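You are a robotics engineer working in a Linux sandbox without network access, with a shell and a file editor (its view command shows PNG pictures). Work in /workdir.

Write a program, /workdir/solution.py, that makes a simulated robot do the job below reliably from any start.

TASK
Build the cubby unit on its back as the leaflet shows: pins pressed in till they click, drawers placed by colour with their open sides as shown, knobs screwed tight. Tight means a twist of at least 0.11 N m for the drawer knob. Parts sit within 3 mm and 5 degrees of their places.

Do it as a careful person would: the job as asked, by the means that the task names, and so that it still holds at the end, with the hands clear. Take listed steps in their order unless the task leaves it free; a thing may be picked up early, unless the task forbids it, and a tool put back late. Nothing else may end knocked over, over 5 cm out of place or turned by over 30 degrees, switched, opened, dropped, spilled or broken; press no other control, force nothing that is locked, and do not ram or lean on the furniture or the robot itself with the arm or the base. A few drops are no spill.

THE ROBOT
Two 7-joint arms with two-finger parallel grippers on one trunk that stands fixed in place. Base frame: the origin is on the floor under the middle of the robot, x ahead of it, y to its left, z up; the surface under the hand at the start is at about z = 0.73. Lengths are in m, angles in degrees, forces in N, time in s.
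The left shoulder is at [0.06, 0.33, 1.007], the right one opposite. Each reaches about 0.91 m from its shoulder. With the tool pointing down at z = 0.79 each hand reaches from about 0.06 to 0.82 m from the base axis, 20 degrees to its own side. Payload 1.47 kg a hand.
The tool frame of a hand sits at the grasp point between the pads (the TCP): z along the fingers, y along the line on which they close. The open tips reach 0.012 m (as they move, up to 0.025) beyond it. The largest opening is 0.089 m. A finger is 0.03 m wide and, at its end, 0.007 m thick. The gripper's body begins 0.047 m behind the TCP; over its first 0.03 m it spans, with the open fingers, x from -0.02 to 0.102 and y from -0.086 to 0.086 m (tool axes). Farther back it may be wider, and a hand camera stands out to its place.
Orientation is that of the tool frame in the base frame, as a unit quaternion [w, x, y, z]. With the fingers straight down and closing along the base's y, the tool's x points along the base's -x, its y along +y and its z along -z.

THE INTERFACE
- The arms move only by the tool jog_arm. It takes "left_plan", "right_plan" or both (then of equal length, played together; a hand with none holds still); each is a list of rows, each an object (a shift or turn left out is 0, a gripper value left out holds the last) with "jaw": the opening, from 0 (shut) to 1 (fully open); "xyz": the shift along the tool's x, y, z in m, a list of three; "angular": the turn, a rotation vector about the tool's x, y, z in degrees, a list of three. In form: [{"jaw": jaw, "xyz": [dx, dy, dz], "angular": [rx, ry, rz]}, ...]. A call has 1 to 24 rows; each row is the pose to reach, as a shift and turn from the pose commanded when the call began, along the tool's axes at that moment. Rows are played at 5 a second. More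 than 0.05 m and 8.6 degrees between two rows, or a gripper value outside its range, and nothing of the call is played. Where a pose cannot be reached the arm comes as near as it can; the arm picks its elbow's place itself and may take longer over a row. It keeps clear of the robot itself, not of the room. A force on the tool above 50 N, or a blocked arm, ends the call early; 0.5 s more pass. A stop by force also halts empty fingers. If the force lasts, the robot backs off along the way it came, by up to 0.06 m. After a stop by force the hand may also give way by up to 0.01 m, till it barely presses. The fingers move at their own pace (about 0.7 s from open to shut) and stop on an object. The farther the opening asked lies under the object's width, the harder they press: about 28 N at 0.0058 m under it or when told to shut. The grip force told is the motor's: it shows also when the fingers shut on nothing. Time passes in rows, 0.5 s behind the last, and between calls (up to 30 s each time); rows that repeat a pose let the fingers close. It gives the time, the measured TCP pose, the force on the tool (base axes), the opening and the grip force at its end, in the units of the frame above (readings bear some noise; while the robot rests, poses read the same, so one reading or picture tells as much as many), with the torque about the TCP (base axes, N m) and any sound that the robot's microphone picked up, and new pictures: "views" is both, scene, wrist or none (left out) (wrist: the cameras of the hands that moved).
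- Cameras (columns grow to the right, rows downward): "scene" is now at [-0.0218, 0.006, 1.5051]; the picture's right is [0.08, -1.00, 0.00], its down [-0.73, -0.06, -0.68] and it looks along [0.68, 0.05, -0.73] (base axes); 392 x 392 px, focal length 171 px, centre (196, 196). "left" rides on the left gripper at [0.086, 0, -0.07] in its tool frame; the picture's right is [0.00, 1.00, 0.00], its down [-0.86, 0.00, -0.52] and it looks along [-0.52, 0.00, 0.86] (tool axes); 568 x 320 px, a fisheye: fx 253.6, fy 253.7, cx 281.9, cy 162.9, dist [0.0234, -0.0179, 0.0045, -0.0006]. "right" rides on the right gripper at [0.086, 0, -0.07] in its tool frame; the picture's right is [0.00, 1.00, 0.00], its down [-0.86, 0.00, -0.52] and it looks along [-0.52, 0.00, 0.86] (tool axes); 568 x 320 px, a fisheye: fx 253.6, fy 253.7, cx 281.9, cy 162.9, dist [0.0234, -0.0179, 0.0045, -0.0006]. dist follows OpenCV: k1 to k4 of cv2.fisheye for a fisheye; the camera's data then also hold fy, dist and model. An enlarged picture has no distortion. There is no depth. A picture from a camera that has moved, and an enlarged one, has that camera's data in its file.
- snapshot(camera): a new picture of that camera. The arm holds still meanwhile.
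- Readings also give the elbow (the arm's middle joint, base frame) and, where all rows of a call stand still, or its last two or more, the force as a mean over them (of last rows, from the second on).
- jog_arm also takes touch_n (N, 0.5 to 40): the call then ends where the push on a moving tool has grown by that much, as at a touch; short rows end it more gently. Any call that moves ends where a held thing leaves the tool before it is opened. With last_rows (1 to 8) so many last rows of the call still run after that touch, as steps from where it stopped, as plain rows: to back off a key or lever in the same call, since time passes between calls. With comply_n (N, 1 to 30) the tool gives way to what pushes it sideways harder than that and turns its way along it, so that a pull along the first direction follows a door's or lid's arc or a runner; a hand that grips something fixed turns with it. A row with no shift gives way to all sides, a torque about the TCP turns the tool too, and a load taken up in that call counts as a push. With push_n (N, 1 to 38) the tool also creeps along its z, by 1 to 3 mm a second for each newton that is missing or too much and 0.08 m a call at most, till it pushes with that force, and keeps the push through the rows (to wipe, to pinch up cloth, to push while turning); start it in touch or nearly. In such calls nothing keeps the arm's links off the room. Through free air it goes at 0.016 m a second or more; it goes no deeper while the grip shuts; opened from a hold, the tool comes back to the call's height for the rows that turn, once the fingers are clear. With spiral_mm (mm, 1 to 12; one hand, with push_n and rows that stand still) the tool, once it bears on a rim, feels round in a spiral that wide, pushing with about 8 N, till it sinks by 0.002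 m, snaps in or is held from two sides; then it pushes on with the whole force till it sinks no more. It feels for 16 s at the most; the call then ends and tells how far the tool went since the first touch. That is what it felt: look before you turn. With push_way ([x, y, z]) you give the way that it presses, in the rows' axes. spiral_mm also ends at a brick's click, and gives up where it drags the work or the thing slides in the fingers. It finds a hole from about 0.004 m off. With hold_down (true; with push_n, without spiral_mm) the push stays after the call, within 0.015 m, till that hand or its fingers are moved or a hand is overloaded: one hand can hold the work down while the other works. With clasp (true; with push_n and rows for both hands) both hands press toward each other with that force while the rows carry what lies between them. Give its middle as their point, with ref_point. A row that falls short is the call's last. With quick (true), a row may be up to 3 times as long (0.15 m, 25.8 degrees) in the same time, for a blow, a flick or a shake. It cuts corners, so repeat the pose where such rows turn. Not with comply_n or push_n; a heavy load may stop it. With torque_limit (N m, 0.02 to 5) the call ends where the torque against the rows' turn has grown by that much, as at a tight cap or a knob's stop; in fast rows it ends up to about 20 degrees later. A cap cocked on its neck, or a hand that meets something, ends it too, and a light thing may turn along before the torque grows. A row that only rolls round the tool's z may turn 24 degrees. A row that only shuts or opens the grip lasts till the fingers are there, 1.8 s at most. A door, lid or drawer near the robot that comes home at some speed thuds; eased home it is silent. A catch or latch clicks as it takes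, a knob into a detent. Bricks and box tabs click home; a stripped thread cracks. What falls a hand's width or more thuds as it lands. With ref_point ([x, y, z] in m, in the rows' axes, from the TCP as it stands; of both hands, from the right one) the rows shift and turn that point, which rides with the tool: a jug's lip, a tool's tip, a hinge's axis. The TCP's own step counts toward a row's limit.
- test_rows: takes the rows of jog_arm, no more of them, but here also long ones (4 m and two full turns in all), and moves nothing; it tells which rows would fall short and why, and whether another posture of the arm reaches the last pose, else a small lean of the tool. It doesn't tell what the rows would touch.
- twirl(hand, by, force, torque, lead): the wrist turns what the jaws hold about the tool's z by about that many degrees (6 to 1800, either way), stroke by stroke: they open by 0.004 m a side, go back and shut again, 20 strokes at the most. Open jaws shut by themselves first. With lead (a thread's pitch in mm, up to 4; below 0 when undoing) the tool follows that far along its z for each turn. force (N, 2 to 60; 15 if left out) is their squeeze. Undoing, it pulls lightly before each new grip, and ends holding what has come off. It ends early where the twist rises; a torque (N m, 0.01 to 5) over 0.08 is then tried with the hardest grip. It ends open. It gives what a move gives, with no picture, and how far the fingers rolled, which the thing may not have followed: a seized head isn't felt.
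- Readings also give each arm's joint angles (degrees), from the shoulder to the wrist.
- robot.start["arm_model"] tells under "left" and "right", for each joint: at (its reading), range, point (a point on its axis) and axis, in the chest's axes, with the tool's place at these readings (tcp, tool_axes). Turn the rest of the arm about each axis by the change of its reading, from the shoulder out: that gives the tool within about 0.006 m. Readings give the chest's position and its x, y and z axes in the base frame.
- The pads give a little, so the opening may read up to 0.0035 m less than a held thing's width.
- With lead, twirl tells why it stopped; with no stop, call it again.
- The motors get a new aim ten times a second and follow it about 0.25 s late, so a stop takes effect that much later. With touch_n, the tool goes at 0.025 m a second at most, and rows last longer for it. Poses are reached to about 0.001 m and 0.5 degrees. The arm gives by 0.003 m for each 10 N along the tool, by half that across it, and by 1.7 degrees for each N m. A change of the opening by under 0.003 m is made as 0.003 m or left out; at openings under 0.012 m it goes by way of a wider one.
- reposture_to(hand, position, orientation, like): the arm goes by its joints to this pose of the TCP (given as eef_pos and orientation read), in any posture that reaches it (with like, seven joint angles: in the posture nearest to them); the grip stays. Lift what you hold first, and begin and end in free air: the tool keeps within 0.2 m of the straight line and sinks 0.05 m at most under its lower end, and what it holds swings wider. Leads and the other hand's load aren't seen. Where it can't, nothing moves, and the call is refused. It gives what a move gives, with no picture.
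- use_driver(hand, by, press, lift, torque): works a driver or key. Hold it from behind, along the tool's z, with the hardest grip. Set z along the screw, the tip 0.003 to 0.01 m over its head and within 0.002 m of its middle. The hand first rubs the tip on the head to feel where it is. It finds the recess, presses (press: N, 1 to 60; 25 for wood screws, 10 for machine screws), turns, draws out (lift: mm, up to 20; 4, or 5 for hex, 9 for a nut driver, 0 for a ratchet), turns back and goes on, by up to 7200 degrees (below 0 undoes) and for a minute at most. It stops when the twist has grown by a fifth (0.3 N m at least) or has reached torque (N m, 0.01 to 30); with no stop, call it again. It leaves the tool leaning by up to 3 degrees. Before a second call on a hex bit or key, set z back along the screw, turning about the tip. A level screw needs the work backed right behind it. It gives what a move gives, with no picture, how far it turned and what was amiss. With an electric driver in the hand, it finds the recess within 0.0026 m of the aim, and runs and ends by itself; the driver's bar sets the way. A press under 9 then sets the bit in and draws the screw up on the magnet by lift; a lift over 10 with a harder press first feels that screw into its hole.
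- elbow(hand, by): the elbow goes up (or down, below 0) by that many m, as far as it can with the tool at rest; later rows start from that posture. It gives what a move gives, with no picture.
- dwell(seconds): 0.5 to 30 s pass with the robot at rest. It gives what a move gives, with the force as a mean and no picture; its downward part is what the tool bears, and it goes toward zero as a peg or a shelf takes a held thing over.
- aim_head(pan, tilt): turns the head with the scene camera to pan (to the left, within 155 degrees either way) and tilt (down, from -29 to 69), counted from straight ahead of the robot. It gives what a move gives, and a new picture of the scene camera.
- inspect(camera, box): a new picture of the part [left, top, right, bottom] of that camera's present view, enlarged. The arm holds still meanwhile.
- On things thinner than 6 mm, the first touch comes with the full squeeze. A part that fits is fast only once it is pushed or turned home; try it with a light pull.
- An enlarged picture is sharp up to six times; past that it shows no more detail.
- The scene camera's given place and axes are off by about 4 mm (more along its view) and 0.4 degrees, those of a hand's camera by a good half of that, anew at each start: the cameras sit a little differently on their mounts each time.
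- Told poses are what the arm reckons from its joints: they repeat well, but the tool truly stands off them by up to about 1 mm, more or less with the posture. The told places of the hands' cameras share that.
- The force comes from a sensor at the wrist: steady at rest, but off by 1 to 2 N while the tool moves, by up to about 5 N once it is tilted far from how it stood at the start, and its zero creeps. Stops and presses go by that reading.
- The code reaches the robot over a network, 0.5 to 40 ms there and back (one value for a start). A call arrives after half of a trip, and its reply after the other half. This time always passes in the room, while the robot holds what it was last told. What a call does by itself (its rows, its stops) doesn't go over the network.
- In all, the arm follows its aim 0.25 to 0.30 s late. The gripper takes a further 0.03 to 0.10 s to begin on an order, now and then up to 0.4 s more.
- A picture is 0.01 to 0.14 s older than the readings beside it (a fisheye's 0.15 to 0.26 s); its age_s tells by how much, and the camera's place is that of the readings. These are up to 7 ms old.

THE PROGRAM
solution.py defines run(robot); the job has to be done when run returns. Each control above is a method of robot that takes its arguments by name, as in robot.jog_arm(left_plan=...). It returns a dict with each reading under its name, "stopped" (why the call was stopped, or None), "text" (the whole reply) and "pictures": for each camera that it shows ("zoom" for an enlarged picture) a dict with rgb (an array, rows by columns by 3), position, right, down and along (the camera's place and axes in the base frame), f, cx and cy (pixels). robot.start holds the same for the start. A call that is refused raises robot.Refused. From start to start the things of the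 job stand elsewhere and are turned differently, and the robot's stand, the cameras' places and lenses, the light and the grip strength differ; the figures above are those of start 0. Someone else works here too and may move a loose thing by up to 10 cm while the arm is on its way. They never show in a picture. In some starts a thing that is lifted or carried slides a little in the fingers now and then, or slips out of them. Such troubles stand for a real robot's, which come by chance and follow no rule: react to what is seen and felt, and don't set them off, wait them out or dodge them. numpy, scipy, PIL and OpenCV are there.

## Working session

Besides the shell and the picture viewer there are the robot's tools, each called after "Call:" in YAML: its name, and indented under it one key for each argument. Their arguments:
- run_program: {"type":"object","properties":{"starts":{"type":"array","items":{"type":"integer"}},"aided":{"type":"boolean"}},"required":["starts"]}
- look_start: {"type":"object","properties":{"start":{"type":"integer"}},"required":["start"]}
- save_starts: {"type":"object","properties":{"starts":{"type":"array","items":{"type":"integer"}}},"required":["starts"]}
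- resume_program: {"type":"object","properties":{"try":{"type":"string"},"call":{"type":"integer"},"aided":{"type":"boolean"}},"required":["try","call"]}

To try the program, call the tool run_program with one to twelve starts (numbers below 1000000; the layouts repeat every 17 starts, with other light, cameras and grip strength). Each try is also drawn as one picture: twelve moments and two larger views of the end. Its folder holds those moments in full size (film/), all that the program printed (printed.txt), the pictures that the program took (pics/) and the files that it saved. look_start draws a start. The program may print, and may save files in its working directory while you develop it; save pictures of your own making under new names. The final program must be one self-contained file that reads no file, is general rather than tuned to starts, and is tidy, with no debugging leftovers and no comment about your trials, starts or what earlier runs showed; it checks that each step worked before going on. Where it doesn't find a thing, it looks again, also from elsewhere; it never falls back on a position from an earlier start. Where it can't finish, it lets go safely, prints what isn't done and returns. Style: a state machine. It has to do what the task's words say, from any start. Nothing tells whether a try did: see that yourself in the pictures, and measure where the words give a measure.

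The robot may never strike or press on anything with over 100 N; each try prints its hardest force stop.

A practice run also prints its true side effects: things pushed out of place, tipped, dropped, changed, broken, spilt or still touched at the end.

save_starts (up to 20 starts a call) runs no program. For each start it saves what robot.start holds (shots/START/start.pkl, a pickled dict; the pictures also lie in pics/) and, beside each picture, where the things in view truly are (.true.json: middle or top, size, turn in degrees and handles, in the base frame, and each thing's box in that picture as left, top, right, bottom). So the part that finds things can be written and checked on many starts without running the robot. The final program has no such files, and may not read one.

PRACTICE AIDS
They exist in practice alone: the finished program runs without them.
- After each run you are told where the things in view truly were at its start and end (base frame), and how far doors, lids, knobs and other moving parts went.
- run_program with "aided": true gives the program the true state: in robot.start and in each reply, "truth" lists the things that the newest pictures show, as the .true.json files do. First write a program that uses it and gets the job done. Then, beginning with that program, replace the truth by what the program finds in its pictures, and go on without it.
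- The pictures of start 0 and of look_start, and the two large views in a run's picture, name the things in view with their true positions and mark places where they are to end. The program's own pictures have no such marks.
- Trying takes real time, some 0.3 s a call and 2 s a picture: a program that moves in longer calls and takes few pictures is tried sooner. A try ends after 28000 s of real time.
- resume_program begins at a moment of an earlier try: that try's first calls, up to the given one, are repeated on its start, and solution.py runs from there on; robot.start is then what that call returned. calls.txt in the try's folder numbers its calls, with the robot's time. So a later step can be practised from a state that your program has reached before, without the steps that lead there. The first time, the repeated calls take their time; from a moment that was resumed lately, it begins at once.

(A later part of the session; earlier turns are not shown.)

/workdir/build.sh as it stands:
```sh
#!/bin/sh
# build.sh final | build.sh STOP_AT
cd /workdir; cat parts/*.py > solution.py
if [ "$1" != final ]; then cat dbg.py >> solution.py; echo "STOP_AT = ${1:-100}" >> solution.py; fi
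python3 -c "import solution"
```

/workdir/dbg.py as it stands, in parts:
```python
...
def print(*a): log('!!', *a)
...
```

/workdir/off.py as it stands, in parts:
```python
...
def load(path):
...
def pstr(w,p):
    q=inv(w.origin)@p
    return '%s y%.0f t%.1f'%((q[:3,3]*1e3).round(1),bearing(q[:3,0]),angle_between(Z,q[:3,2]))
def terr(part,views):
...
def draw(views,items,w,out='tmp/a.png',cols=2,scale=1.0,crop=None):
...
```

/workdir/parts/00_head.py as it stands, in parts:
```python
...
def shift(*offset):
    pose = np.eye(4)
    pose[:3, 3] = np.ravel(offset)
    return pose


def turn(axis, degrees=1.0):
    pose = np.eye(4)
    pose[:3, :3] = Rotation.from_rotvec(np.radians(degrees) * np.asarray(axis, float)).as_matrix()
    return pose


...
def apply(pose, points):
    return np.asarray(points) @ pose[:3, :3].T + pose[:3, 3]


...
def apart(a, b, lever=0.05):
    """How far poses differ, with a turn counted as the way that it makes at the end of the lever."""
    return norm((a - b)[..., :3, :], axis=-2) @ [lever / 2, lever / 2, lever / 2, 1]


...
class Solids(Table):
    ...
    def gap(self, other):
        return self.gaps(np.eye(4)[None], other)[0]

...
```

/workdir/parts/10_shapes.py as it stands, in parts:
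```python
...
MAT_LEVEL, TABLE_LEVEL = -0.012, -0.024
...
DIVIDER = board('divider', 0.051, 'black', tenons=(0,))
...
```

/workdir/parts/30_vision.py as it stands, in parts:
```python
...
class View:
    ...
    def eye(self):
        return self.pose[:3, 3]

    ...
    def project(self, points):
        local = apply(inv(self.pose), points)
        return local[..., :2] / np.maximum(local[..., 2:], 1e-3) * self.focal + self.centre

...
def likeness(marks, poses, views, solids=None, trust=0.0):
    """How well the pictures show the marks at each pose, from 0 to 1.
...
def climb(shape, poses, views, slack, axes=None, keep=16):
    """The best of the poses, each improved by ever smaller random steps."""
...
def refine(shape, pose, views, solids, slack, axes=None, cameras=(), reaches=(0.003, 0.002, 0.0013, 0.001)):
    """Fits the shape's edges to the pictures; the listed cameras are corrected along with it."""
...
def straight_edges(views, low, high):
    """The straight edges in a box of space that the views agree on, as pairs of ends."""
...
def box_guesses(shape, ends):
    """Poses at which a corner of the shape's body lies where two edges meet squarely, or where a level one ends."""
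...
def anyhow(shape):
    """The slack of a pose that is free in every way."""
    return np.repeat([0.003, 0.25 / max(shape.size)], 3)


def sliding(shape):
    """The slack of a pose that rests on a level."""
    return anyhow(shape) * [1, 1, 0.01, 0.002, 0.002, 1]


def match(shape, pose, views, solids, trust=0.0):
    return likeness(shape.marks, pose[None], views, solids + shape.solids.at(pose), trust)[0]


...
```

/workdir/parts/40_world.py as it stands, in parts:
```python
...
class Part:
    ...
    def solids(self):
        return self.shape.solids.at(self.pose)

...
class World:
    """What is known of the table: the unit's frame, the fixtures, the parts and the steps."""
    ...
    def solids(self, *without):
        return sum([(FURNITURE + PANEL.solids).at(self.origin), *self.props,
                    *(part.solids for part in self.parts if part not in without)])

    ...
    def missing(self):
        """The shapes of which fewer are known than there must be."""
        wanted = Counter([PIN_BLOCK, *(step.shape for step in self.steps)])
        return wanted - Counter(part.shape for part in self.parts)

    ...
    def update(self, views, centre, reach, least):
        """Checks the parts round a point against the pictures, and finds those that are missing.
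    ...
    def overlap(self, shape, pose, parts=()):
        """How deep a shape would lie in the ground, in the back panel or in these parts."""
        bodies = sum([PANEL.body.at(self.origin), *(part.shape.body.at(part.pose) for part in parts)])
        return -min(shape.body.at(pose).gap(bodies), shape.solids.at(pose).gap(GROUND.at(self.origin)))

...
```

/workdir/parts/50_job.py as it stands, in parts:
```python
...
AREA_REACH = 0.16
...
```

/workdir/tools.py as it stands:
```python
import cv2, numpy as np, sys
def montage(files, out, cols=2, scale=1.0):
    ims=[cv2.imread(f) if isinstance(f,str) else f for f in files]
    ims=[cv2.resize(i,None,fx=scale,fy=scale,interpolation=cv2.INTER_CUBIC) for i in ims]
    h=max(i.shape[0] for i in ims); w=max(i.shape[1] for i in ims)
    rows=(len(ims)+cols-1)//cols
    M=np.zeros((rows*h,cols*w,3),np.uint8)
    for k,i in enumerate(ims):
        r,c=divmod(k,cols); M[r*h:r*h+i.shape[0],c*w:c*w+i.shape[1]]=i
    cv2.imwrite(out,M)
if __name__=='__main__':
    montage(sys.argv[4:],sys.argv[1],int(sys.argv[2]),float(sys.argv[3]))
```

```bash
cd /workdir && for r in 111 114; do echo == $r; grep "!!\|INJECTED\|PUSH\|    + " runs/041_start$r/log.txt | awk '$1>200' | grep -v "stopped: dropped" | sed 's/stopped in row.*the held thing left.*/SLIP/' | cut -c1-125 | head -42; done
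```

```text
== 111
 212.6     + side panel 0.58 [-74.8 206.   66.1] y78 t0.0 ERR[0.6 0.1 0. ] ty-12.0 tt0
 349.0   INJECTED DROP at [ 44.8 150.2 141.4] y-0 t179.8
 352.6 !! FIT: the left hand was stopped: SLIP
 376.3     + shelf board 0.58 [77.1 45.5 73.3] y-25 t89.7 ERR[-0.3  0.2  0.3] ty155.0 tt89
 468.8   INJECTED DROP at [ 30.4 300.  130.1] y-90 t180.0
 480.7     + shelf board 0.64 [ 29.1 300.3  57.8] y-90 t0.0 ERR[1.3 0.2 0.1] ty-90.0 tt0
 808.0   INJECTED DROP at [  -9.1 -215.1  163.8] y8 t179.8
 824.9     + green drawer 0.55 [ -10.1 -215.    68.2] y-82 t0.1 ERR[0.4 0.3 0.6] ty-82.0 tt0
 923.4   INJECTED DROP at [  -1.7 -282.6  209.2] y18 t179.7
1204.3 !! CHOOSE: there is no yellow drawer that a hand can take
1469.1 !! CHOOSE: there is no yellow drawer that a hand can take
1733.4 !! CHOOSE: there is no yellow drawer that a hand can take
1892.6     + knob 0.28 [198.7  17.9   3.4] y-138 t59.0 
1991.3 !! CHOOSE: there is no yellow drawer that a hand can take
2121.3     + yellow drawer 0.24 [ -49.7 -324.3   68.1] y-148 t2.2 ERR[  7.  -11.9  -5. ] ty-65.0 tt90
2160.2 !! FIT: the yellow drawer does not show in the fingers
2170.2 !! FIT: the yellow drawer does not show in the fingers
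2212.3     + yellow drawer 0.54 [-140.4  171.5   14.4] y55 t90.0 ERR[0.8 0.4 0.6] ty49.0 tt90
2856.7 !! CHOOSE: there is no knob that a hand can take
2965.8     + knob 0.51 [ -52.3 -308.1   10.3] y0 t0.1 
3184.8 !! The cubby unit is built.
== 114
 241.4 !! PICK: the left hand was stopped: SLIP
 253.4     + side panel 0.61 [-35.6 270.8  45. ] y90 t59.8 ERR[ 0.7 -0.1  0.6] ty0.0 tt60
 308.4 !! PICK: the side panel is not where it was
 323.1     + side panel 0.49 [-26.7 270.5  16.5] y90 t89.4 ERR[ 0.3 -0.1  0.1] ty119.0 tt90
 421.9   INJECTED DROP at [-147.7  330.   132.5] y15 t179.6
 436.5     + shelf board 0.54 [-170.3  367.8   57.9] y-153 t0.0 ERR[ 0.4 -0.7  0.1] ty27.0 tt0
 754.0   INJECTED DROP at [-12.6  -4.  159. ] y21 t179.8
1035.9     + divider 0.52 [  7.8  42.6 111.8] y-12 t58.4 ERR[3.6 0.9 4.7] ty-85.0 tt58
1138.5   INJECTED DROP at [-53.1 -43.9 158.2] y15 t179.9
1154.1     + divider 0.56 [-120.4 -114.2    5.7] y3 t89.7 ERR[ 0.8 -0.5  0.8] ty3.0 tt90
1178.1 !! CHOOSE: there is no divider that a hand can take
1195.8     + divider 0.54 [-120.9 -114.2    5.9] y-178 t89.8 ERR[ 0.6 -0.4  1. ] ty3.0 tt90
1218.3 PUSH divider [-120.8 -114.     5.7] y-178 t89.8 left [-124.9  -13.7   15.2] y2 t159.9 > [-121.5  -96.    15.3] y2 t159
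1512.4 !! CHOOSE: there is no divider that a hand can take
1530.1     + divider 0.44 [-113.7 -188.2   -5.8] y2 t89.9 ERR[ 0.9 -0.4  0.2] ty7.0 tt90
1567.2 !! PICK: the fingers met something on their way
1666.4     + divider 0.49 [ 233.  -141.8   42.2] y13 t86.0 
1688.3 !! CHOOSE: there is no divider that a hand can take
1946.4 !! CHOOSE: there is no divider that a hand can take
2063.2     + divider 0.37 [ -29.9 -112.3   84.8] y0 t1.4 
2082.4 !! CHOOSE: there is no divider that a hand can take
2334.5 !! CHOOSE: there is no divider that a hand can take
2355.0     + divider 0.45 [-113.3 -188.1   -5.8] y3 t89.9 ERR[ 1.  -0.4  0.2] ty7.0 tt90
2516.5   INJECTED DROP at [   1.8 -217.6  209.1] y-4 t179.8
2530.8     + yellow drawer 0.60 [  17.6 -320.8   68.2] y-48 t0.0 ERR[ 0.5 -0.4  0.7] ty-48.0 tt0
2530.8     + red drawer 0.58 [  99.4 -299.9   68.3] y133 t0.0 ERR[ 0.3 -0.5  0.7] ty133.0 tt0
2602.3   INJECTED DROP at [  75.1 -216.6  212.5] y-18 t179.9
2617.0     + red drawer 0.57 [  51.  -140.5   14.6] y-71 t90.0 ERR[ 1.5 -2.   0.7] ty-156.0 tt90
3420.0 !! The cubby unit is built.
```

```bash
cd /workdir && awk '$1>920 && $1<1210' runs/041_start111/log.txt | grep "update\|confirm" | cut -c1-170 | head -8; awk '$1>1215 && $1<1700' runs/041_start114/log.txt | grep "update\|confirm\|STEP\|    +" | cut -c1-150 | sed -n '1,4p;14,26p'; cat t35.py
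```

```text
 937.2   confirm knob [150, 151, 152, 153] False 0.10>0.10 d [0. 0. 0.] rot 0.0 [ -53.1 -309.7   10.2] y0 t0.1 
 937.2   update [150, 151, 152, 153] [  -5.7 -318.    20. ] y0 t0.1 cpu 3 missing {'yellow drawer': 1, 'knob': 1}
 958.7   update [154, 155, 156, 157] [  90. -290.   20.] y0 t0.1 cpu 4 missing {'yellow drawer': 1, 'knob': 1}
 977.7   update [158, 159, 160, 161] [-130. -290.   20.] y0 t0.1 cpu 3 missing {'yellow drawer': 1, 'knob': 1}
 998.9   update [162, 163, 164, 165] [-140. -400.   20.] y0 t0.1 cpu 3 missing {'yellow drawer': 1, 'knob': 1}
1017.6   update [166, 167, 168, 169] [ 130. -440.   20.] y0 t0.1 cpu 4 missing {'yellow drawer': 1, 'knob': 1}
1037.2   update [170, 171, 172, 173] [-160. -200.   20.] y0 t0.1 cpu 3 missing {'yellow drawer': 1, 'knob': 1}
1059.7   update [174, 175, 176, 177] [  -0. -580.   20.] y0 t0.1 cpu 2 missing {'yellow drawer': 1, 'knob': 1}
1218.3   update [196, 197, 198, 199] [ 0. -0. 60.] y0 t0.1 cpu 1 missing {}
1255.8   confirm knob [200, 201, 202, 203] True 0.33>0.54 d [-0.1 -4.6  0. ] rot 0.0 [ -95.2 -199.4   10. ] y0 t0.0 ERR[ 0.6 -0.4  0.1] ty-93.0 tt0
1255.8   update [200, 201, 202, 203] [-118.8 -161.2   19.9] y0 t0.1 cpu 2 missing {'divider': 1}
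1276.8   update [204, 205, 206, 207] [-160. -200.   20.] y0 t0.1 cpu 2 missing {'divider': 1}
1470.8   update [244, 245, 246, 247] [130. 300.  20.] y0 t0.1 cpu 1 missing {'divider': 1}
1489.8   update [248, 249, 250, 251] [  0. 500.  20.] y0 t0.1 cpu 1 missing {'divider': 1}
1512.4   update [252, 253, 254, 255] [ 0. -0. 60.] y0 t0.1 cpu 1 missing {'divider': 1}
1530.1   update [256, 257, 258, 259] [-130. -290.   20.] y0 t0.1 cpu 1 missing {}
1530.1   update [256, 257, 258, 259] [-130. -290.   20.] y0 t0.1 cpu 3 missing {}
1530.1     + divider 0.44 [-113.7 -188.2   -5.8] y2 t89.9 ERR[ 0.9 -0.4  0.2] ty7.0 tt90
1553.9   update [260, 261, 262, 263] [ 0. -0. 60.] y0 t0.1 cpu 0 missing {}
1553.9 STEP 11 divider right [-113.7 -188.2   -5.8] y2 t89.9 lean 30 roll -88 g [  0.   25.3 -31.9] w51 SET_DOWN 11.3 cpu 5.9
1563.2   confirm divider [264] True 0.58>0.61 d [-0.5  0.4  0. ] rot 0.0 [-114.1 -187.8   -5.8] y2 t89.9 ERR[ 0.4 -0.1  0.2] ty7.0 tt90
1587.6   confirm green drawer [265, 266, 267, 268] True 0.49>0.59 d [2.3 0.4 0. ] rot 0.0 [  -1.9 -192.5   68.1] y-147 t0.1 ERR[-0.1 -0.7  0.6] ty-147
1587.6   update [265, 266, 267, 268] [-115.5 -152.8   19.9] y0 t0.1 cpu 2 missing {'divider': 1}
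1605.9   update [269, 270, 271, 272] [-160. -200.   20.] y0 t0.1 cpu 2 missing {'divider': 1}
1626.9   update [273, 274, 275, 276] [-130. -290.   20.] y0 t0.1 cpu 2 missing {'divider': 1}
from off import *
f=sys.argv[1]
w,views,d=load('runs/%s.pkl'%f)
print('missing',{k.name:n for k,n in w.missing().items()})
_c=World.consider
def consider(self,part,views,least):
    s=self.solids(); bodies=sum([PANEL.body.at(self.origin), *(p.shape.body.at(p.pose) for p in self.parts)])
    if part.shape in self.missing(): print(part.shape.name,pstr(self,part.pose),terr(part,views)[1],'room %.1f'%(part.shape.body.at(part.pose).gap(bodies)*1e3),'gap %.1f'%(part.solids.gap(s)*1e3),'m %.2f'%match(part.shape,part.pose,views,s))
    _c(self,part,views,least)
World.consider=consider
_h=World.has_room
def has_room(self,shape,pose,o):
    r=_h(self,shape,pose,o)
    if o>.005 and len(sys.argv)>2: print('   rough',shape.name,pstr(self,pose),r,'%.2f'%match(shape,pose,views,self.solids()))
    return r
World.has_room=has_room
w.update(views,d['centre'],AREA_REACH,d['least'])
print('missing',{k.name:n for k,n in w.missing().items()})
for v in views[:1]:
    for t in v.truth:
        if 'blue' in t['name']: print(t, pstr(w,shift(t['centre'])))
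```

```bash
cd /workdir && cat > t35.py <<'E'
# why was a missing part not found: t35.py RUN/uNNN [true x y z in unit mm] 
from off import *
f=sys.argv[1]
w,views,d=load('runs/%s.pkl'%f)
at=apply(w.origin,np.array(list(map(float,sys.argv[2:5])))/1e3)
_c=World.consider; C=[]
def consider(self,part,views,least):
    s=self.solids()
    if part.shape in self.missing() and norm(part.middle-at)<.04 and len(C)<8:
        C.append(part); print(part.shape.name,pstr(self,part.pose),terr(part,views)[1],'overlap %.1f'%(self.overlap(part.shape,part.pose,self.parts)*1e3),'gap %.1f'%(part.solids.gap(s)*1e3),'m %.2f'%match(part.shape,part.pose,views,s))
    _c(self,part,views,least)
World.consider=consider
_g=guesses
def guesses(shapes,views,low,high):
    n=0
    for shape,pose in _g(shapes,views,low,high):
        if norm(apply(pose,shape.middle)-at)<.03 and n<6: n+=1; print('  rough',shape.name,pstr(w,pose),'%.2f'%match(shape,pose,views,w.solids()),'ov %.1f'%(w.overlap(shape,pose,w.parts)*1e3))
        yield shape,pose
w.update(views,d['centre'],AREA_REACH,d['least'])
print('missing',{k.name:n for k,n in w.missing().items()})
draw(views,[(p.shape,p.pose) for p in C[:1]],w,cols=4,scale=.62,crop=(at,.09))
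E
python3 t35.py 041_start114/u204 -113 -155 -6; cp tmp/a.png tmp/b.png; python3 t35.py 041_start111/u150 -57 -312 30; python3 -c "
import cv2,numpy as np
cv2.imwrite('tmp/a.png',np.vstack([cv2.imread('tmp/a.png'),cv2.imread('tmp/b.png')]))"
```

```text
missing {'divider': 1}
yellow drawer [ -74.9 -281.3   38.2] y-71 t89.2 ERR[ 3.4 -4.4  0.5] ty-65.0 tt90 overlap -12.0 gap 12.0 m 0.53
yellow drawer [ -74.8 -281.3   38.3] y106 t89.1 ERR[ 3.4 -4.4  0.5] ty-65.0 tt90 overlap -12.0 gap 12.0 m 0.53
yellow drawer [ -74.8 -281.3   39. ] y-148 t89.1 ERR[ 3.7 -4.2  1.1] ty-65.0 tt90 overlap -12.0 gap 12.0 m 0.49
yellow drawer [ -74.8 -281.3   39. ] y32 t88.8 ERR[ 3.8 -4.2  1. ] ty-65.0 tt90 overlap -12.0 gap 12.0 m 0.46
missing {'yellow drawer': 1, 'knob': 1}
```

View /workdir/tmp/a.png

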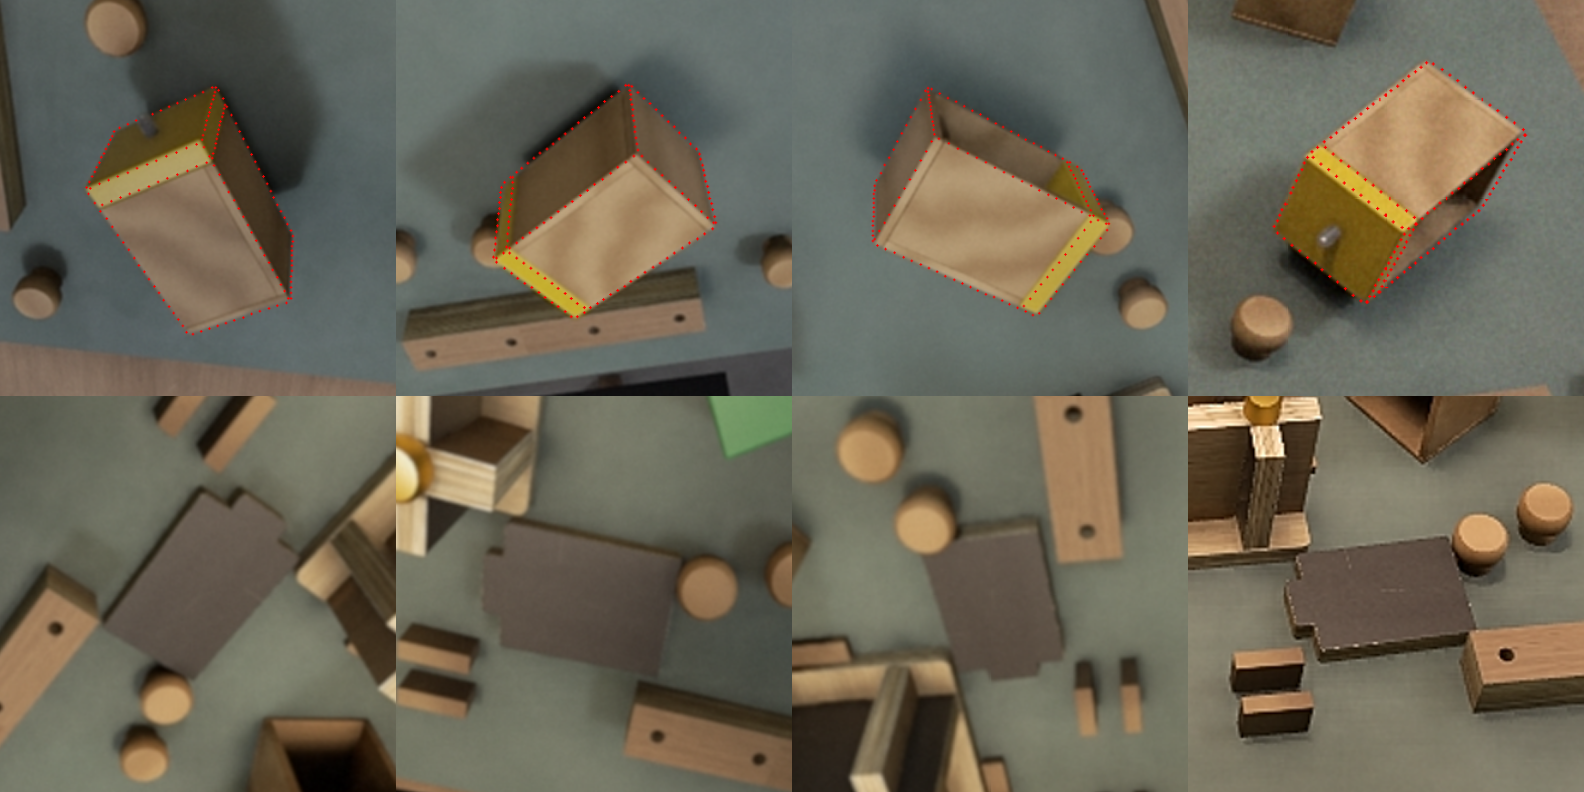

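```bash
cd /workdir && cat > t44.py <<'E'
from off import *
from tools import montage
for f in ('u200','u204','u265','u269','u273'):
    w,views,d=load('runs/041_start114/%s.pkl'%f)
    true=w.origin@shift(-.1137,-.1882,-.006)@turn(Z,7)@turn(X,90)
    mid=apply(true,DIVIDER.middle)
    low=np.array([*d['centre'][:2]-.16,w.origin[2,3]+TABLE_LEVEL]); ends=straight_edges(views,low,low+[.32,.32,.17])
    P=box_guesses(DIVIDER,ends); e=np.min([apart(P,true@fl@s) for fl in (np.eye(4),*DIVIDER.flips) for s in DIVIDER.symmetry],0)
    loc=apply(inv(true),ends); on=((abs(loc[...,0])<.029)&(abs(loc[...,1])<.009)&(loc[...,2]<.003)&(loc[...,2]>-.081)).all(1)
    t=refine(DIVIDER,true,views,w.solids(),sliding(DIVIDER))
    print(f,'lines',[len(v.lines) for v in views],'ends',len(ends),'on it',np.nonzero(on)[0][:14],'guesses',len(P),(np.sort(e)[:3]*1e3),'match %.2f'%match(DIVIDER,t,views,w.solids()),'sample %.2f'%likeness(DIVIDER.sample,t[None],views)[0],
      'best others',[round(likeness(DIVIDER.sample,p[None],views)[0],2) for p in climb(DIVIDER,P,views,anyhow(DIVIDER))[:3]])
    if f=='u204':
        L=[]
        for v in views:
            im=cv2.resize(v.rgb[...,::-1].copy(),None,fx=3,fy=3)
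            for a,b in v.lines: cv2.line(im,tuple((a*3+1).astype(int).tolist()),tuple((b*3+1).astype(int).tolist()),(0,0,255),1)
            u=(v.project(mid)*3).astype(int); h=int(.07*v.focal/norm(mid-v.eye)*3); L.append(cv2.resize(im[max(u[1]-h,0):u[1]+h,max(u[0]-h,0):u[0]+h],(380,380),interpolation=cv2.INTER_AREA))
        montage(L,'tmp/a.png',4,1.0)
E
python3 t44.py
```

```text
u200 lines [304, 383, 390, 351] ends 700 on it [459 482 686] guesses 13748 [83.  83.2 83.9] match 0.40 sample 0.38 best others [0.46, 0.44, 0.43]
u204 lines [298, 312, 379, 318] ends 700 on it [156 176 223 262 284 303 312 323 328 504 638 644 665 694] guesses 12064 [57.4 57.5 57.9] match 0.43 sample 0.41 best others [0.45, 0.45, 0.44]
u265 lines [284, 380, 385, 344] ends 700 on it [673] guesses 11488 [81.  81.5 82.7] match 0.39 sample 0.36 best others [0.44, 0.42, 0.42]
u269 lines [304, 313, 387, 304] ends 700 on it [150 184 188 200 371 441 584 644 656] guesses 12208 [82.8 82.9 82.9] match 0.42 sample 0.40 best others [0.46, 0.46, 0.44]
u273 lines [234, 291, 414, 245] ends 700 on it [ 43  49  54  74  98 112 130 136 143 147 149 171 197 240] guesses 18260 [74.7 74.7 74.9] match 0.45 sample 0.42 best others [0.3, 0.28, 0.28]
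```

View /workdir/tmp/a.png

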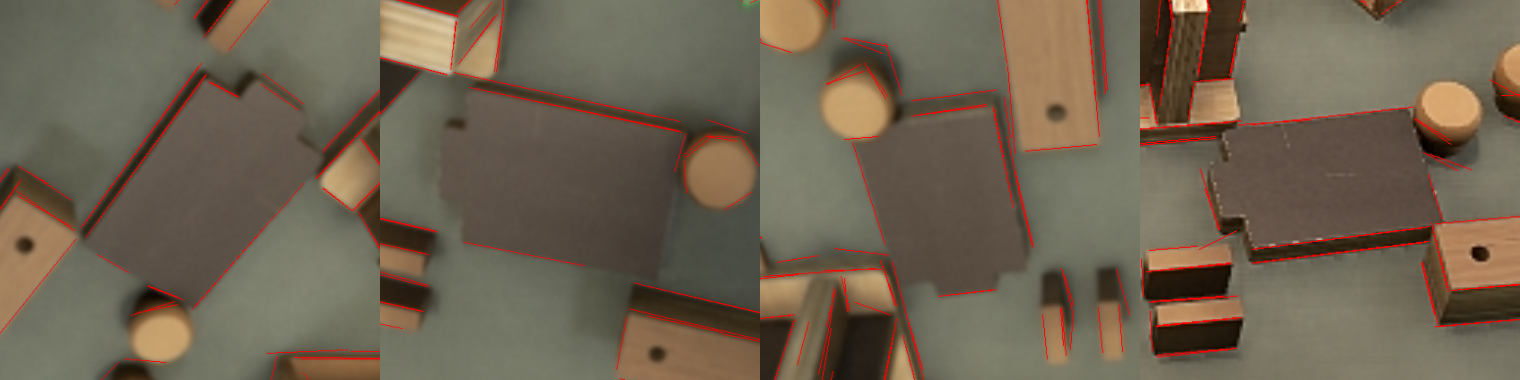

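```bash
cd /workdir && cp good_2150.py solution.py && ./build.sh final && diff -q solution.py good_2150.py; wc -l solution.py parts/*.py; ls
```

```text
  2137 solution.py
   189 parts/00_head.py
   195 parts/10_shapes.py
   224 parts/20_rig.py
   440 parts/30_vision.py
    34 parts/35_eyes.py
   252 parts/40_world.py
   158 parts/45_plan.py
   645 parts/50_job.py
  4274 total
base.py
build.sh
dbg.py
dev.py
e1.py
e2.py
e3.py
e4.py
ed.py
endm.py
ev.sh
ex.py
ex2.py
good_2150.py
inhand.py
lg.sh
log.txt
m1.py
m2.py
m3.py
m4.py
m5.py
m6.py
m7.py
mkres.py
mkres2.py
mont.py
off.py
parts
parts_015
parts_bak_1850
parts_bak_2030
parts_good_2150
pics
runs
shots
solution.py
start0
sum1.py
t1.py
t10.py
t11.py
t12.py
t13.py
t14.py
t15.py
t16.py
t17.py
t18.py
t19.py
t2.py
t20.py
t21.py
t22.py
t23.py
t24.py
t25.py
t26.py
t27.py
t28.py
t29.py
t3.py
t30.py
t31.py
t32.py
t33.py
t34.py
t35.py
t36.py
t37.py
t38.py
t39.py
t4.py
t40.py
t41.py
t42.py
t43.py
t44.py
t5.py
t6.py
t7.py
t8.py
t9.py
tmp
tools.py
vis0.py
```

```bash
cd /workdir && cat parts/00_head.py parts/10_shapes.py
```

```text
"""Builds the cubby unit on its back panel as the leaflet shows.

Poses are 4 x 4 matrices in the base frame, lengths are in m, angles in degrees.
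The unit's frame lies in the middle of the back panel's upper face.
"""
import itertools
import re
from collections import Counter, namedtuple
from contextlib import suppress
from enum import Enum, auto
from functools import cache, cached_property

import cv2
import numpy as np
from numpy.linalg import inv, norm
from scipy import ndimage
from scipy.spatial.transform import Rotation

X, Y, Z = np.eye(3)


class Trouble(Exception):
    """A step did not go as it should."""


class OutOfReach(Trouble):
    """An arm cannot go the way that was planned for it."""


# ---------------------------------------------------------------- geometry

def shift(*offset):
    pose = np.eye(4)
    pose[:3, 3] = np.ravel(offset)
    return pose


def turn(axis, degrees=1.0):
    pose = np.eye(4)
    pose[:3, :3] = Rotation.from_rotvec(np.radians(degrees) * np.asarray(axis, float)).as_matrix()
    return pose


def raised(pose, height):
    return shift(0, 0, height) @ pose


def apply(pose, points):
    return np.asarray(points) @ pose[:3, :3].T + pose[:3, 3]


def unit(vector):
    return vector / np.maximum(norm(vector, axis=-1, keepdims=True), 1e-9)


def rotvec(pose):
    return Rotation.from_matrix(pose[:3, :3]).as_rotvec(degrees=True)


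def bearing(vector):
    return np.degrees(np.arctan2(vector[..., 1], vector[..., 0]))


def angle_between(a, b):
    return np.degrees(np.arctan2(norm(np.cross(a, b), axis=-1), (a * b).sum(-1)))


def wrapped(degrees):
    return (degrees + 180) % 360 - 180


def frame(origin, y_axis, z_axis):
    """The pose with this z axis whose y axis is as near to the given one as can be."""
    z_axis = unit(np.asarray(z_axis, float))
    x_axis = unit(np.cross(y_axis, z_axis))
    pose = shift(origin)
    pose[:3, :3] = np.column_stack([x_axis, np.cross(z_axis, x_axis), z_axis])
    return pose


def apart(a, b, lever=0.05):
    """How far poses differ, with a turn counted as the way that it makes at the end of the lever."""
    return norm((a - b)[..., :3, :], axis=-2) @ [lever / 2, lever / 2, lever / 2, 1]


def moved(pose, step, axes):
    """The pose after a step of shift and turn that is told in the given axes."""
    return axes @ shift(step[:3]) @ turn(step[3:]) @ inv(axes) @ pose


class Table:
    """Arrays with one row for each item."""

    def __init__(self, *columns):
        self.columns = columns

    def __len__(self):
        return len(self.columns[0])

    def __add__(self, other):
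        return type(self)(*map(np.concatenate, zip(self.columns, other.columns)))

    def __radd__(self, _):
        return self

    def __getitem__(self, which):
        return type(self)(*(column[which] for column in self.columns))


class Solids(Table):
    """A set of boxes and of cylinders round their own z axis."""

    def __init__(self, *columns):
        super().__init__(*columns)
        self.centre, self.axes, self.half, self.is_round = columns

    @classmethod
    def of(cls, *spans, is_round=False):
        """Each span is (x from, x to, y from, y to, z from, z to)."""
        spans = np.array(spans, float).reshape(-1, 3, 2)
        count = len(spans)
        return cls(spans.mean(2), np.tile(np.eye(3), (count, 1, 1)),
                   abs(spans[..., 1] - spans[..., 0]) / 2, np.full(count, is_round))

    @classmethod
    def rod(cls, radius, low, high):
        return cls.of((-radius, radius, -radius, radius, low, high), is_round=True)

    def at(self, poses):
        """These solids at a pose, or at each of several poses."""
        poses = np.reshape(poses, (-1, 1, 4, 4))
        centres = (poses[..., :3, :3] @ self.centre[..., None])[..., 0] + poses[..., :3, 3]
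        return Solids(centres.reshape(-1, 3), (poses[..., :3, :3] @ self.axes).reshape(-1, 3, 3),
                      np.tile(self.half, (len(poses), 1)), np.tile(self.is_round, len(poses)))

    def extent(self, directions):
        """How far each solid reaches from its centre along its (solids, ..., 3) directions."""
        local = abs(directions.reshape(len(self), -1, 3) @ self.axes) * self.half[:, None]
        across = np.where(self.is_round[:, None], np.hypot(local[..., 0], local[..., 1]),
                          local[..., 0] + local[..., 1])
        return (across + local[..., 2]).reshape(directions.shape[:-1])

    def bounds(self):
        extent = self.extent(np.tile(np.eye(3), (len(self), 1, 1)))
        return self.centre - extent, self.centre + extent

    def bottom(self):
        return self.bounds()[0][:, 2].min()

    def gaps(self, poses, other, sweeps=np.zeros(3), horizon=0.012):
        """At each pose, the least gap to the other solids on the way of its sweep; the horizon at most."""
        gaps = np.full(len(poses), horizon)
        sweeps = np.broadcast_to(sweeps, (len(poses), 3))
        other_low, other_high = other.bounds()
        for first in range(0, len(poses), 200):
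            own = self.at(poses[first:first + 200])
            sweep = np.repeat(sweeps[first:first + 200], len(self), 0)
            low, high = own.bounds()
            low, high = low + np.minimum(sweep, 0) - horizon, high + np.maximum(sweep, 0) + horizon
            near = np.nonzero(((low.min(0) < other_high) & (high.max(0) > other_low)).all(1))[0]
            i, j = np.nonzero(((low[:, None] < other_high[near]) & (high[:, None] > other_low[near])).all(2))
            if len(i):
                np.minimum.at(gaps, first + i // len(self), own[i].separations(other[near[j]], sweep[i]))
        return gaps

    def gap(self, other):
        return self.gaps(np.eye(4)[None], other)[0]

    def separations(self, other, sweeps):
        """The widest gap along any parting axis between each swept solid and its counterpart."""
        between = other.centre - self.centre - sweeps / 2
        own, theirs = self.axes.transpose(0, 2, 1), other.axes.transpose(0, 2, 1)
        axes = unit(np.concatenate([own, theirs, np.cross(own[:, :, None], theirs[:, None]).reshape(-1, 9, 3),
                                    np.cross(own, sweeps[:, None]), (between * [1, 1, 0])[:, None]], 1))
        gaps = (abs(axes @ between[..., None]) - abs(axes @ sweeps[..., None]) / 2)[..., 0]
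        return np.where(norm(axes, axis=2) > 0.5, gaps - self.extent(axes) - other.extent(axes), -1).max(1)

    def hide(self, eye, points, grown=-0.0004):
        """Which points lie behind or in these solids, seen from the eye."""
        sight = unit(points.mean(0) - eye)
        spread = norm(np.cross(points - eye, sight), axis=1).max()
        near = self[norm(np.cross(self.centre - eye, sight), axis=1) < spread + norm(self.half, axis=1)]
        half = near.half * np.where(near.is_round[:, None], [0.7, 0.7, 1], 1) + grown
        start = np.einsum('ni,nij->nj', eye - near.centre, near.axes)[:, None]
        way = (points - eye) @ near.axes
        way = np.where(abs(way) < 1e-9, 1e-9, way)
        first, second = (-half[:, None] - start) / way, (half[:, None] - start) / way
        enter, leave = np.minimum(first, second).max(2), np.maximum(first, second).min(2)
        return ((enter < leave) & (enter < 1) & (leave > 0)).any(0)


# ---------------------------------------------------------------- the kit

BOARD, HEIGHT, SLOT, TENON = 0.012, 0.07, 0.0128, 0.008
KNOB_WIDTH, KNOB_LENGTH = 0.024, 0.022
TABLE_HEIGHT = 0.73
MAT_LEVEL, TABLE_LEVEL = -0.012, -0.024
COLOURS = ('wood', 'beech', 'black', 'mat', 'white', 'brass', 'red', 'yellow', 'green', 'blue')
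# The finger tips reach past a grip's point by its bite. A makeshift grip serves only to put a part elsewhere.
Grip = namedtuple('Grip', 'point axis width cost bite', defaults=[0.0045])
MAKESHIFT = 12


class Marks(Table):
    """What a camera sees of a thing: points on its edges, and coloured points on its faces.

    A mark has a point, the edge's direction and the normals of the two faces that meet there,
    the radius by which the edge is eased, and a tag: EDGE, OUTLINE or the index of a colour.
    """

    EDGE, OUTLINE = -1, -2

    def __init__(self, *columns):
        super().__init__(*columns)
        self.point, self.way, self.first, self.second, self.radius, self.tag = columns

    @classmethod
    def along(cls, start, end, first, second, radius, tag, step):
        count = max(1, round(norm(end - start) / step))
        points = start + (np.arange(count)[:, None] + 0.5) / count * (end - start)
        return cls(points, *(np.repeat([value], count, 0)
                             for value in (unit(end - start), first, second, radius, tag)))

    @classmethod
    def paint(cls, start, end, normal, colour, step):
        return cls.along(np.array(start), np.array(end), normal, normal, 0.0, COLOURS.index(colour), step)

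    @classmethod
    def prism(cls, outline, low, high, wall, cap, radius=0.0, step=0.004):
        """An anticlockwise outline, drawn out along z."""
        corners = np.array([(x, y, 0) for x, y in outline])
        ends = np.roll(corners, -1, 0)
        normals = np.cross(unit(ends - corners), Z)
        marks = []
        for start, end, normal, before in zip(corners, ends, normals, np.roll(normals, 1, 0)):
            marks.append(cls.along(start + low * Z, start + high * Z, before, normal, radius, cls.EDGE, step))
            for level, side, share in ((low, -Z, 0.3), (high, Z, 0.7)):
                marks.append(cls.along(start + level * Z, end + level * Z, normal, side, radius, cls.EDGE, step))
                band, inset = (low + share * (high - low)) * Z, level * Z - 0.004 * normal
                marks.append(cls.paint(start + band, end + band, normal, wall, 4 * step))
                marks.append(cls.paint(start + inset, end + inset, side, cap, 3 * step))
        return sum(marks)

    @classmethod
    def hole(cls, radius):
        """The rim of a hole that goes down from the origin."""
        rim = cls.along(radius * X - 1e-5 * Y, radius * X + 1e-5 * Y, Z, Z, 0.0, cls.EDGE, 1)
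        return sum(rim.at(turn(Z, degrees)) for degrees in range(0, 360, 15))

    @classmethod
    def lathe(cls, profile, colour):
        """A profile of radii and heights, from the top down, turned round z."""
        points = np.array([(radius, 0, z) for radius, z in profile])
        normals = np.cross(unit(np.diff(points, axis=0)), Y)
        marks = []
        for k, (start, end, normal) in enumerate(zip(points, points[1:], normals)):
            if k and np.cross(normals[k - 1], normal) @ Y > 0:
                tag = cls.EDGE if max(abs(normals[k - 1:k + 1, 2])) > 0.99 else cls.OUTLINE
                marks.append(cls.along(start - 1e-5 * Y, start + 1e-5 * Y, normals[k - 1], normal, 0.0, tag, 1))
            if abs(start[2] - end[2]) > 0.004:
                marks.append(cls.along(start, end, *(apply(turn(Z, side), normal) for side in (-7.5, 7.5)),
                                       0.0, cls.OUTLINE, 0.002))
            if norm(end - start) > 0.005:
                marks.append(cls.paint(start, end, normal, colour, 0.015))
        return sum(sum(marks).at(turn(Z, degrees)) for degrees in range(0, 360, 15))

    def at(self, pose):
        turned = (column @ pose[:3, :3].T for column in (self.way, self.first, self.second))
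        return Marks(apply(pose, self.point), *turned, self.radius, self.tag)

    def some(self, count):
        return self[np.random.default_rng(0).permutation(len(self))[:count]]


def rectangle(half_x, half_y):
    return [(-half_x, -half_y), (half_x, -half_y), (half_x, half_y), (-half_x, half_y)]


class Shape:
    """A kind of thing. Its frame lies in the middle of its body's top.

    Its pegs go into other things, and its seats are the points of its top that take other things.
    Its flips are the motions that turn it upside down and yet leave its outline much the same;
    its clues are the marks that tell the two ways apart.
    """

    def __init__(self, name, size, body, marks, pegs=None, grips=(), turns=(0,), seats=((0, 0, 0),), flips=()):
        self.name, self.size, self.grips, self.seats, self.flips = name, np.array(size), grips, seats, flips
        self.body, self.solids = body, body + pegs if pegs else body
        self.symmetry = [turn(Z, degrees) for degrees in turns]
        self.is_round = len(turns) > 2
        self.middle = -Z * size[2] / 2
        self.marks = marks
        self.sample, self.sketch = (marks[marks.tag < 0].some(count * (8 if self.is_round else 3))
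                                    + marks[marks.tag >= 0].some(count) for count in (48, 16))
        for flip in flips:
            edges = marks.point[marks.tag < 0]
            alike = norm(apply(flip, marks.point)[:, None] - edges, axis=2).min(1) < 0.003
            self.clues = marks[(marks.tag >= 0) | ~alike | self.is_round]


def board(name, length, face, notches=(), slots=(), tenons=()):
    """A board on edge, with notches from above, slots from below and tenons."""
    def steps(level, places, width, rise):
        return [(x + side * width / 2, level + up * rise)
                for x in places for side, up in ((-1, 0), (-1, 1), (1, 1), (1, 0))]

    end, half = length / 2, BOARD / 2
    lower = steps(-HEIGHT, slots, SLOT, 0.046) + steps(-HEIGHT, tenons, 0.024, -TENON)
    outline = [(-end, -HEIGHT), *lower, (end, -HEIGHT), (end, 0), *steps(0, notches, SLOT, -0.024)[::-1], (-end, 0)]
    cuts = [-end, *(x + side * SLOT / 2 for x in notches + slots for side in (-1, 1)), end]
    body = Solids.of((-end, end, -half, half, -0.024 if slots else -HEIGHT, -0.024 if notches else 0),
                     *((a, b, -half, half, -HEIGHT, 0) for a, b in zip(cuts[::2], cuts[1::2]) if len(cuts) > 2))
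    pegs = Solids.of(*((x - 0.012, x + 0.012, -half, half, -HEIGHT - TENON, -HEIGHT) for x in tenons))
    marks = Marks.prism(outline, -half, half, 'wood', face, 0.002).at(turn(X, 90))
    seats = [(x, 0, 0) for x in slots]
    marks = sum([marks, *(Marks.hole(0.0033).at(shift(seat)) for seat in seats)])
    places = (0, -0.035, 0.035, -0.064, 0.064) if length > 0.1 else (0,)
    grips = [Grip((x, 0, z), Y, BOARD, abs(x) * 30 + cost) for x in places
             for z, cost in ((-0.036, 0), (-0.02, 1.5), (-0.007, 4), (-0.0005, 7))]
    if length > 0.1:
        across, along, width, points = Z, X, HEIGHT, [(x, 0, -HEIGHT / 2) for x in (0, -0.064, 0.064)]
    else:
        across, along, width, points = X, Z, length, [(0, 0, z) for z in (-0.012, -0.035, -0.058)]
    kinds = (0, 1, 10, 0.0045), (0, 5, 60, -0.0005), (-22, MAKESHIFT, 10, 0.012), (22, MAKESHIFT, 10, 0.012)
    grips += [Grip(point, apply(turn(along, skew), across), width, cost + abs(point[0]) * off_centre, bite)
              for point in points for skew, cost, off_centre, bite in kinds]
    return Shape(name, (length, BOARD, HEIGHT), body, marks, pegs, grips, (0, 180), seats,
                 [shift(0, 0, -HEIGHT) @ turn(X, 180)])


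def drawer(colour):
    """A drawer on its back end: the front with its stud is on top, the open side faces -y."""
    x, y = 0.0265, 0.025
    body = Marks.prism(rectangle(x, y), -0.08, -0.008, 'beech', 'beech')
    front = Marks.prism(rectangle(x - 0.008, y - 0.008), -0.008, 0, colour, colour)
    marks = (body[(body.tag < 0) | (body.first @ Y > -0.5)] + front[front.tag >= 0]
             + Marks.prism(rectangle(x, y), -0.008, 0, colour, colour))
    grips = [Grip((0, 0, -0.0095), X, 2 * x, 0)]
    grips += [Grip((0, side * 0.017, z), X, 2 * x, 1) for side in (-1, 1) for z in (-0.008, -0.072)]
    grips += [Grip((side * 0.018, 0, z), Y, 2 * y, 2) for side in (-1, 1) for z in (-0.006, -0.074)]
    return Shape(f'{colour} drawer', (2 * x, 2 * y, 0.08), Solids.of((-x, x, -y, y, -0.08, 0)), marks,
                 Solids.rod(0.003, 0, 0.009), grips)


def turned_part(name, colour, body, pegs, profile):
    """A round part that is held by its head; the profile is in mm."""
    profile = np.array([(0, 0), *profile, (0, profile[-1][1])]) / 1000
    width = 2 * profile[:, 0].max()
    grips = [Grip((0, 0, -0.012), Y, width, 0), Grip((0, 0, -0.006), Y, width, 0.7)]
    return Shape(name, (width, width, 0.012), body, Marks.lathe(profile, colour), pegs, grips, range(0, 360, 30),
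                 flips=[] if pegs else [shift(0, 0, profile[-1, 1]) @ turn(X, 180)])


def back_panel():
    x, y = 0.088, 0.125
    solids = Solids.of((-x, x, -y, y, -BOARD, 0))
    marks = Marks.prism(rectangle(x, y), -BOARD, 0, 'wood', 'wood')
    marks = marks[(marks.second @ Z > 0.5) & (np.minimum(*(abs(marks.point[:, :2]) - (x, y)).T) < -0.008)]
    mortise = Marks.prism(rectangle(0.0124, SLOT / 2), -BOARD, 0, 'wood', 'wood')
    mortise = mortise[(mortise.second @ Z > 0.5) & (mortise.tag < 0)]
    for place in (*itertools.product((-0.032, 0.032), (-0.1, -0.1 / 3, 0.1)), (0.032, 0.1 / 3)):
        marks += mortise.at(shift(*place, 0))
    around = Marks.prism(rectangle(x + 0.022, y + 0.022), -0.02, -BOARD, 'mat', 'mat', step=0.012)
    return Shape('back panel', (2 * x, 2 * y, BOARD), solids, marks + around[(around.first @ Z > 0.5)])


def block(name, size, colour, step=0.004):
    x, y, z = size
    return Shape(name, size, Solids.of((-x / 2, x / 2, -y / 2, y / 2, -z, 0)),
                 Marks.prism(rectangle(x / 2, y / 2), -z, 0, colour, colour, step=step), turns=(0, 180))


PANEL = back_panel()
SIDE = board('side panel', 0.176, 'black', notches=(-0.064, 0, 0.064), tenons=(-0.032, 0.032))
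SHELF = board('shelf board', 0.25, 'wood', slots=(-0.1, 0.1))
DIVIDER = board('divider', 0.051, 'black', tenons=(0,))
PIN = turned_part('locking pin', 'brass', Solids.rod(0.008, -0.012, 0), Solids.rod(0.003, -0.048, -0.012),
                  [(6.5, 0), (8, -1.5), (8, -10.5), (6.5, -12), (3, -12), (3, -45), (2, -48)])
KNOB = turned_part('knob', 'beech', Solids.rod(0.012, -0.012, 0) + Solids.rod(0.009, -KNOB_LENGTH, -0.012), None,
                   [(9.9, 0), (12, -3), (12, -9), (9, -14), (9, -22)])
DRAWERS = {colour: drawer(colour) for colour in ('red', 'yellow', 'green', 'blue')}
PIN_BLOCK = block('block', (0.17, 0.026, 0.026), 'beech')
LEAFLET = block('leaflet', (0.297, 0.42, 0.002), 'white', 0.01)
```

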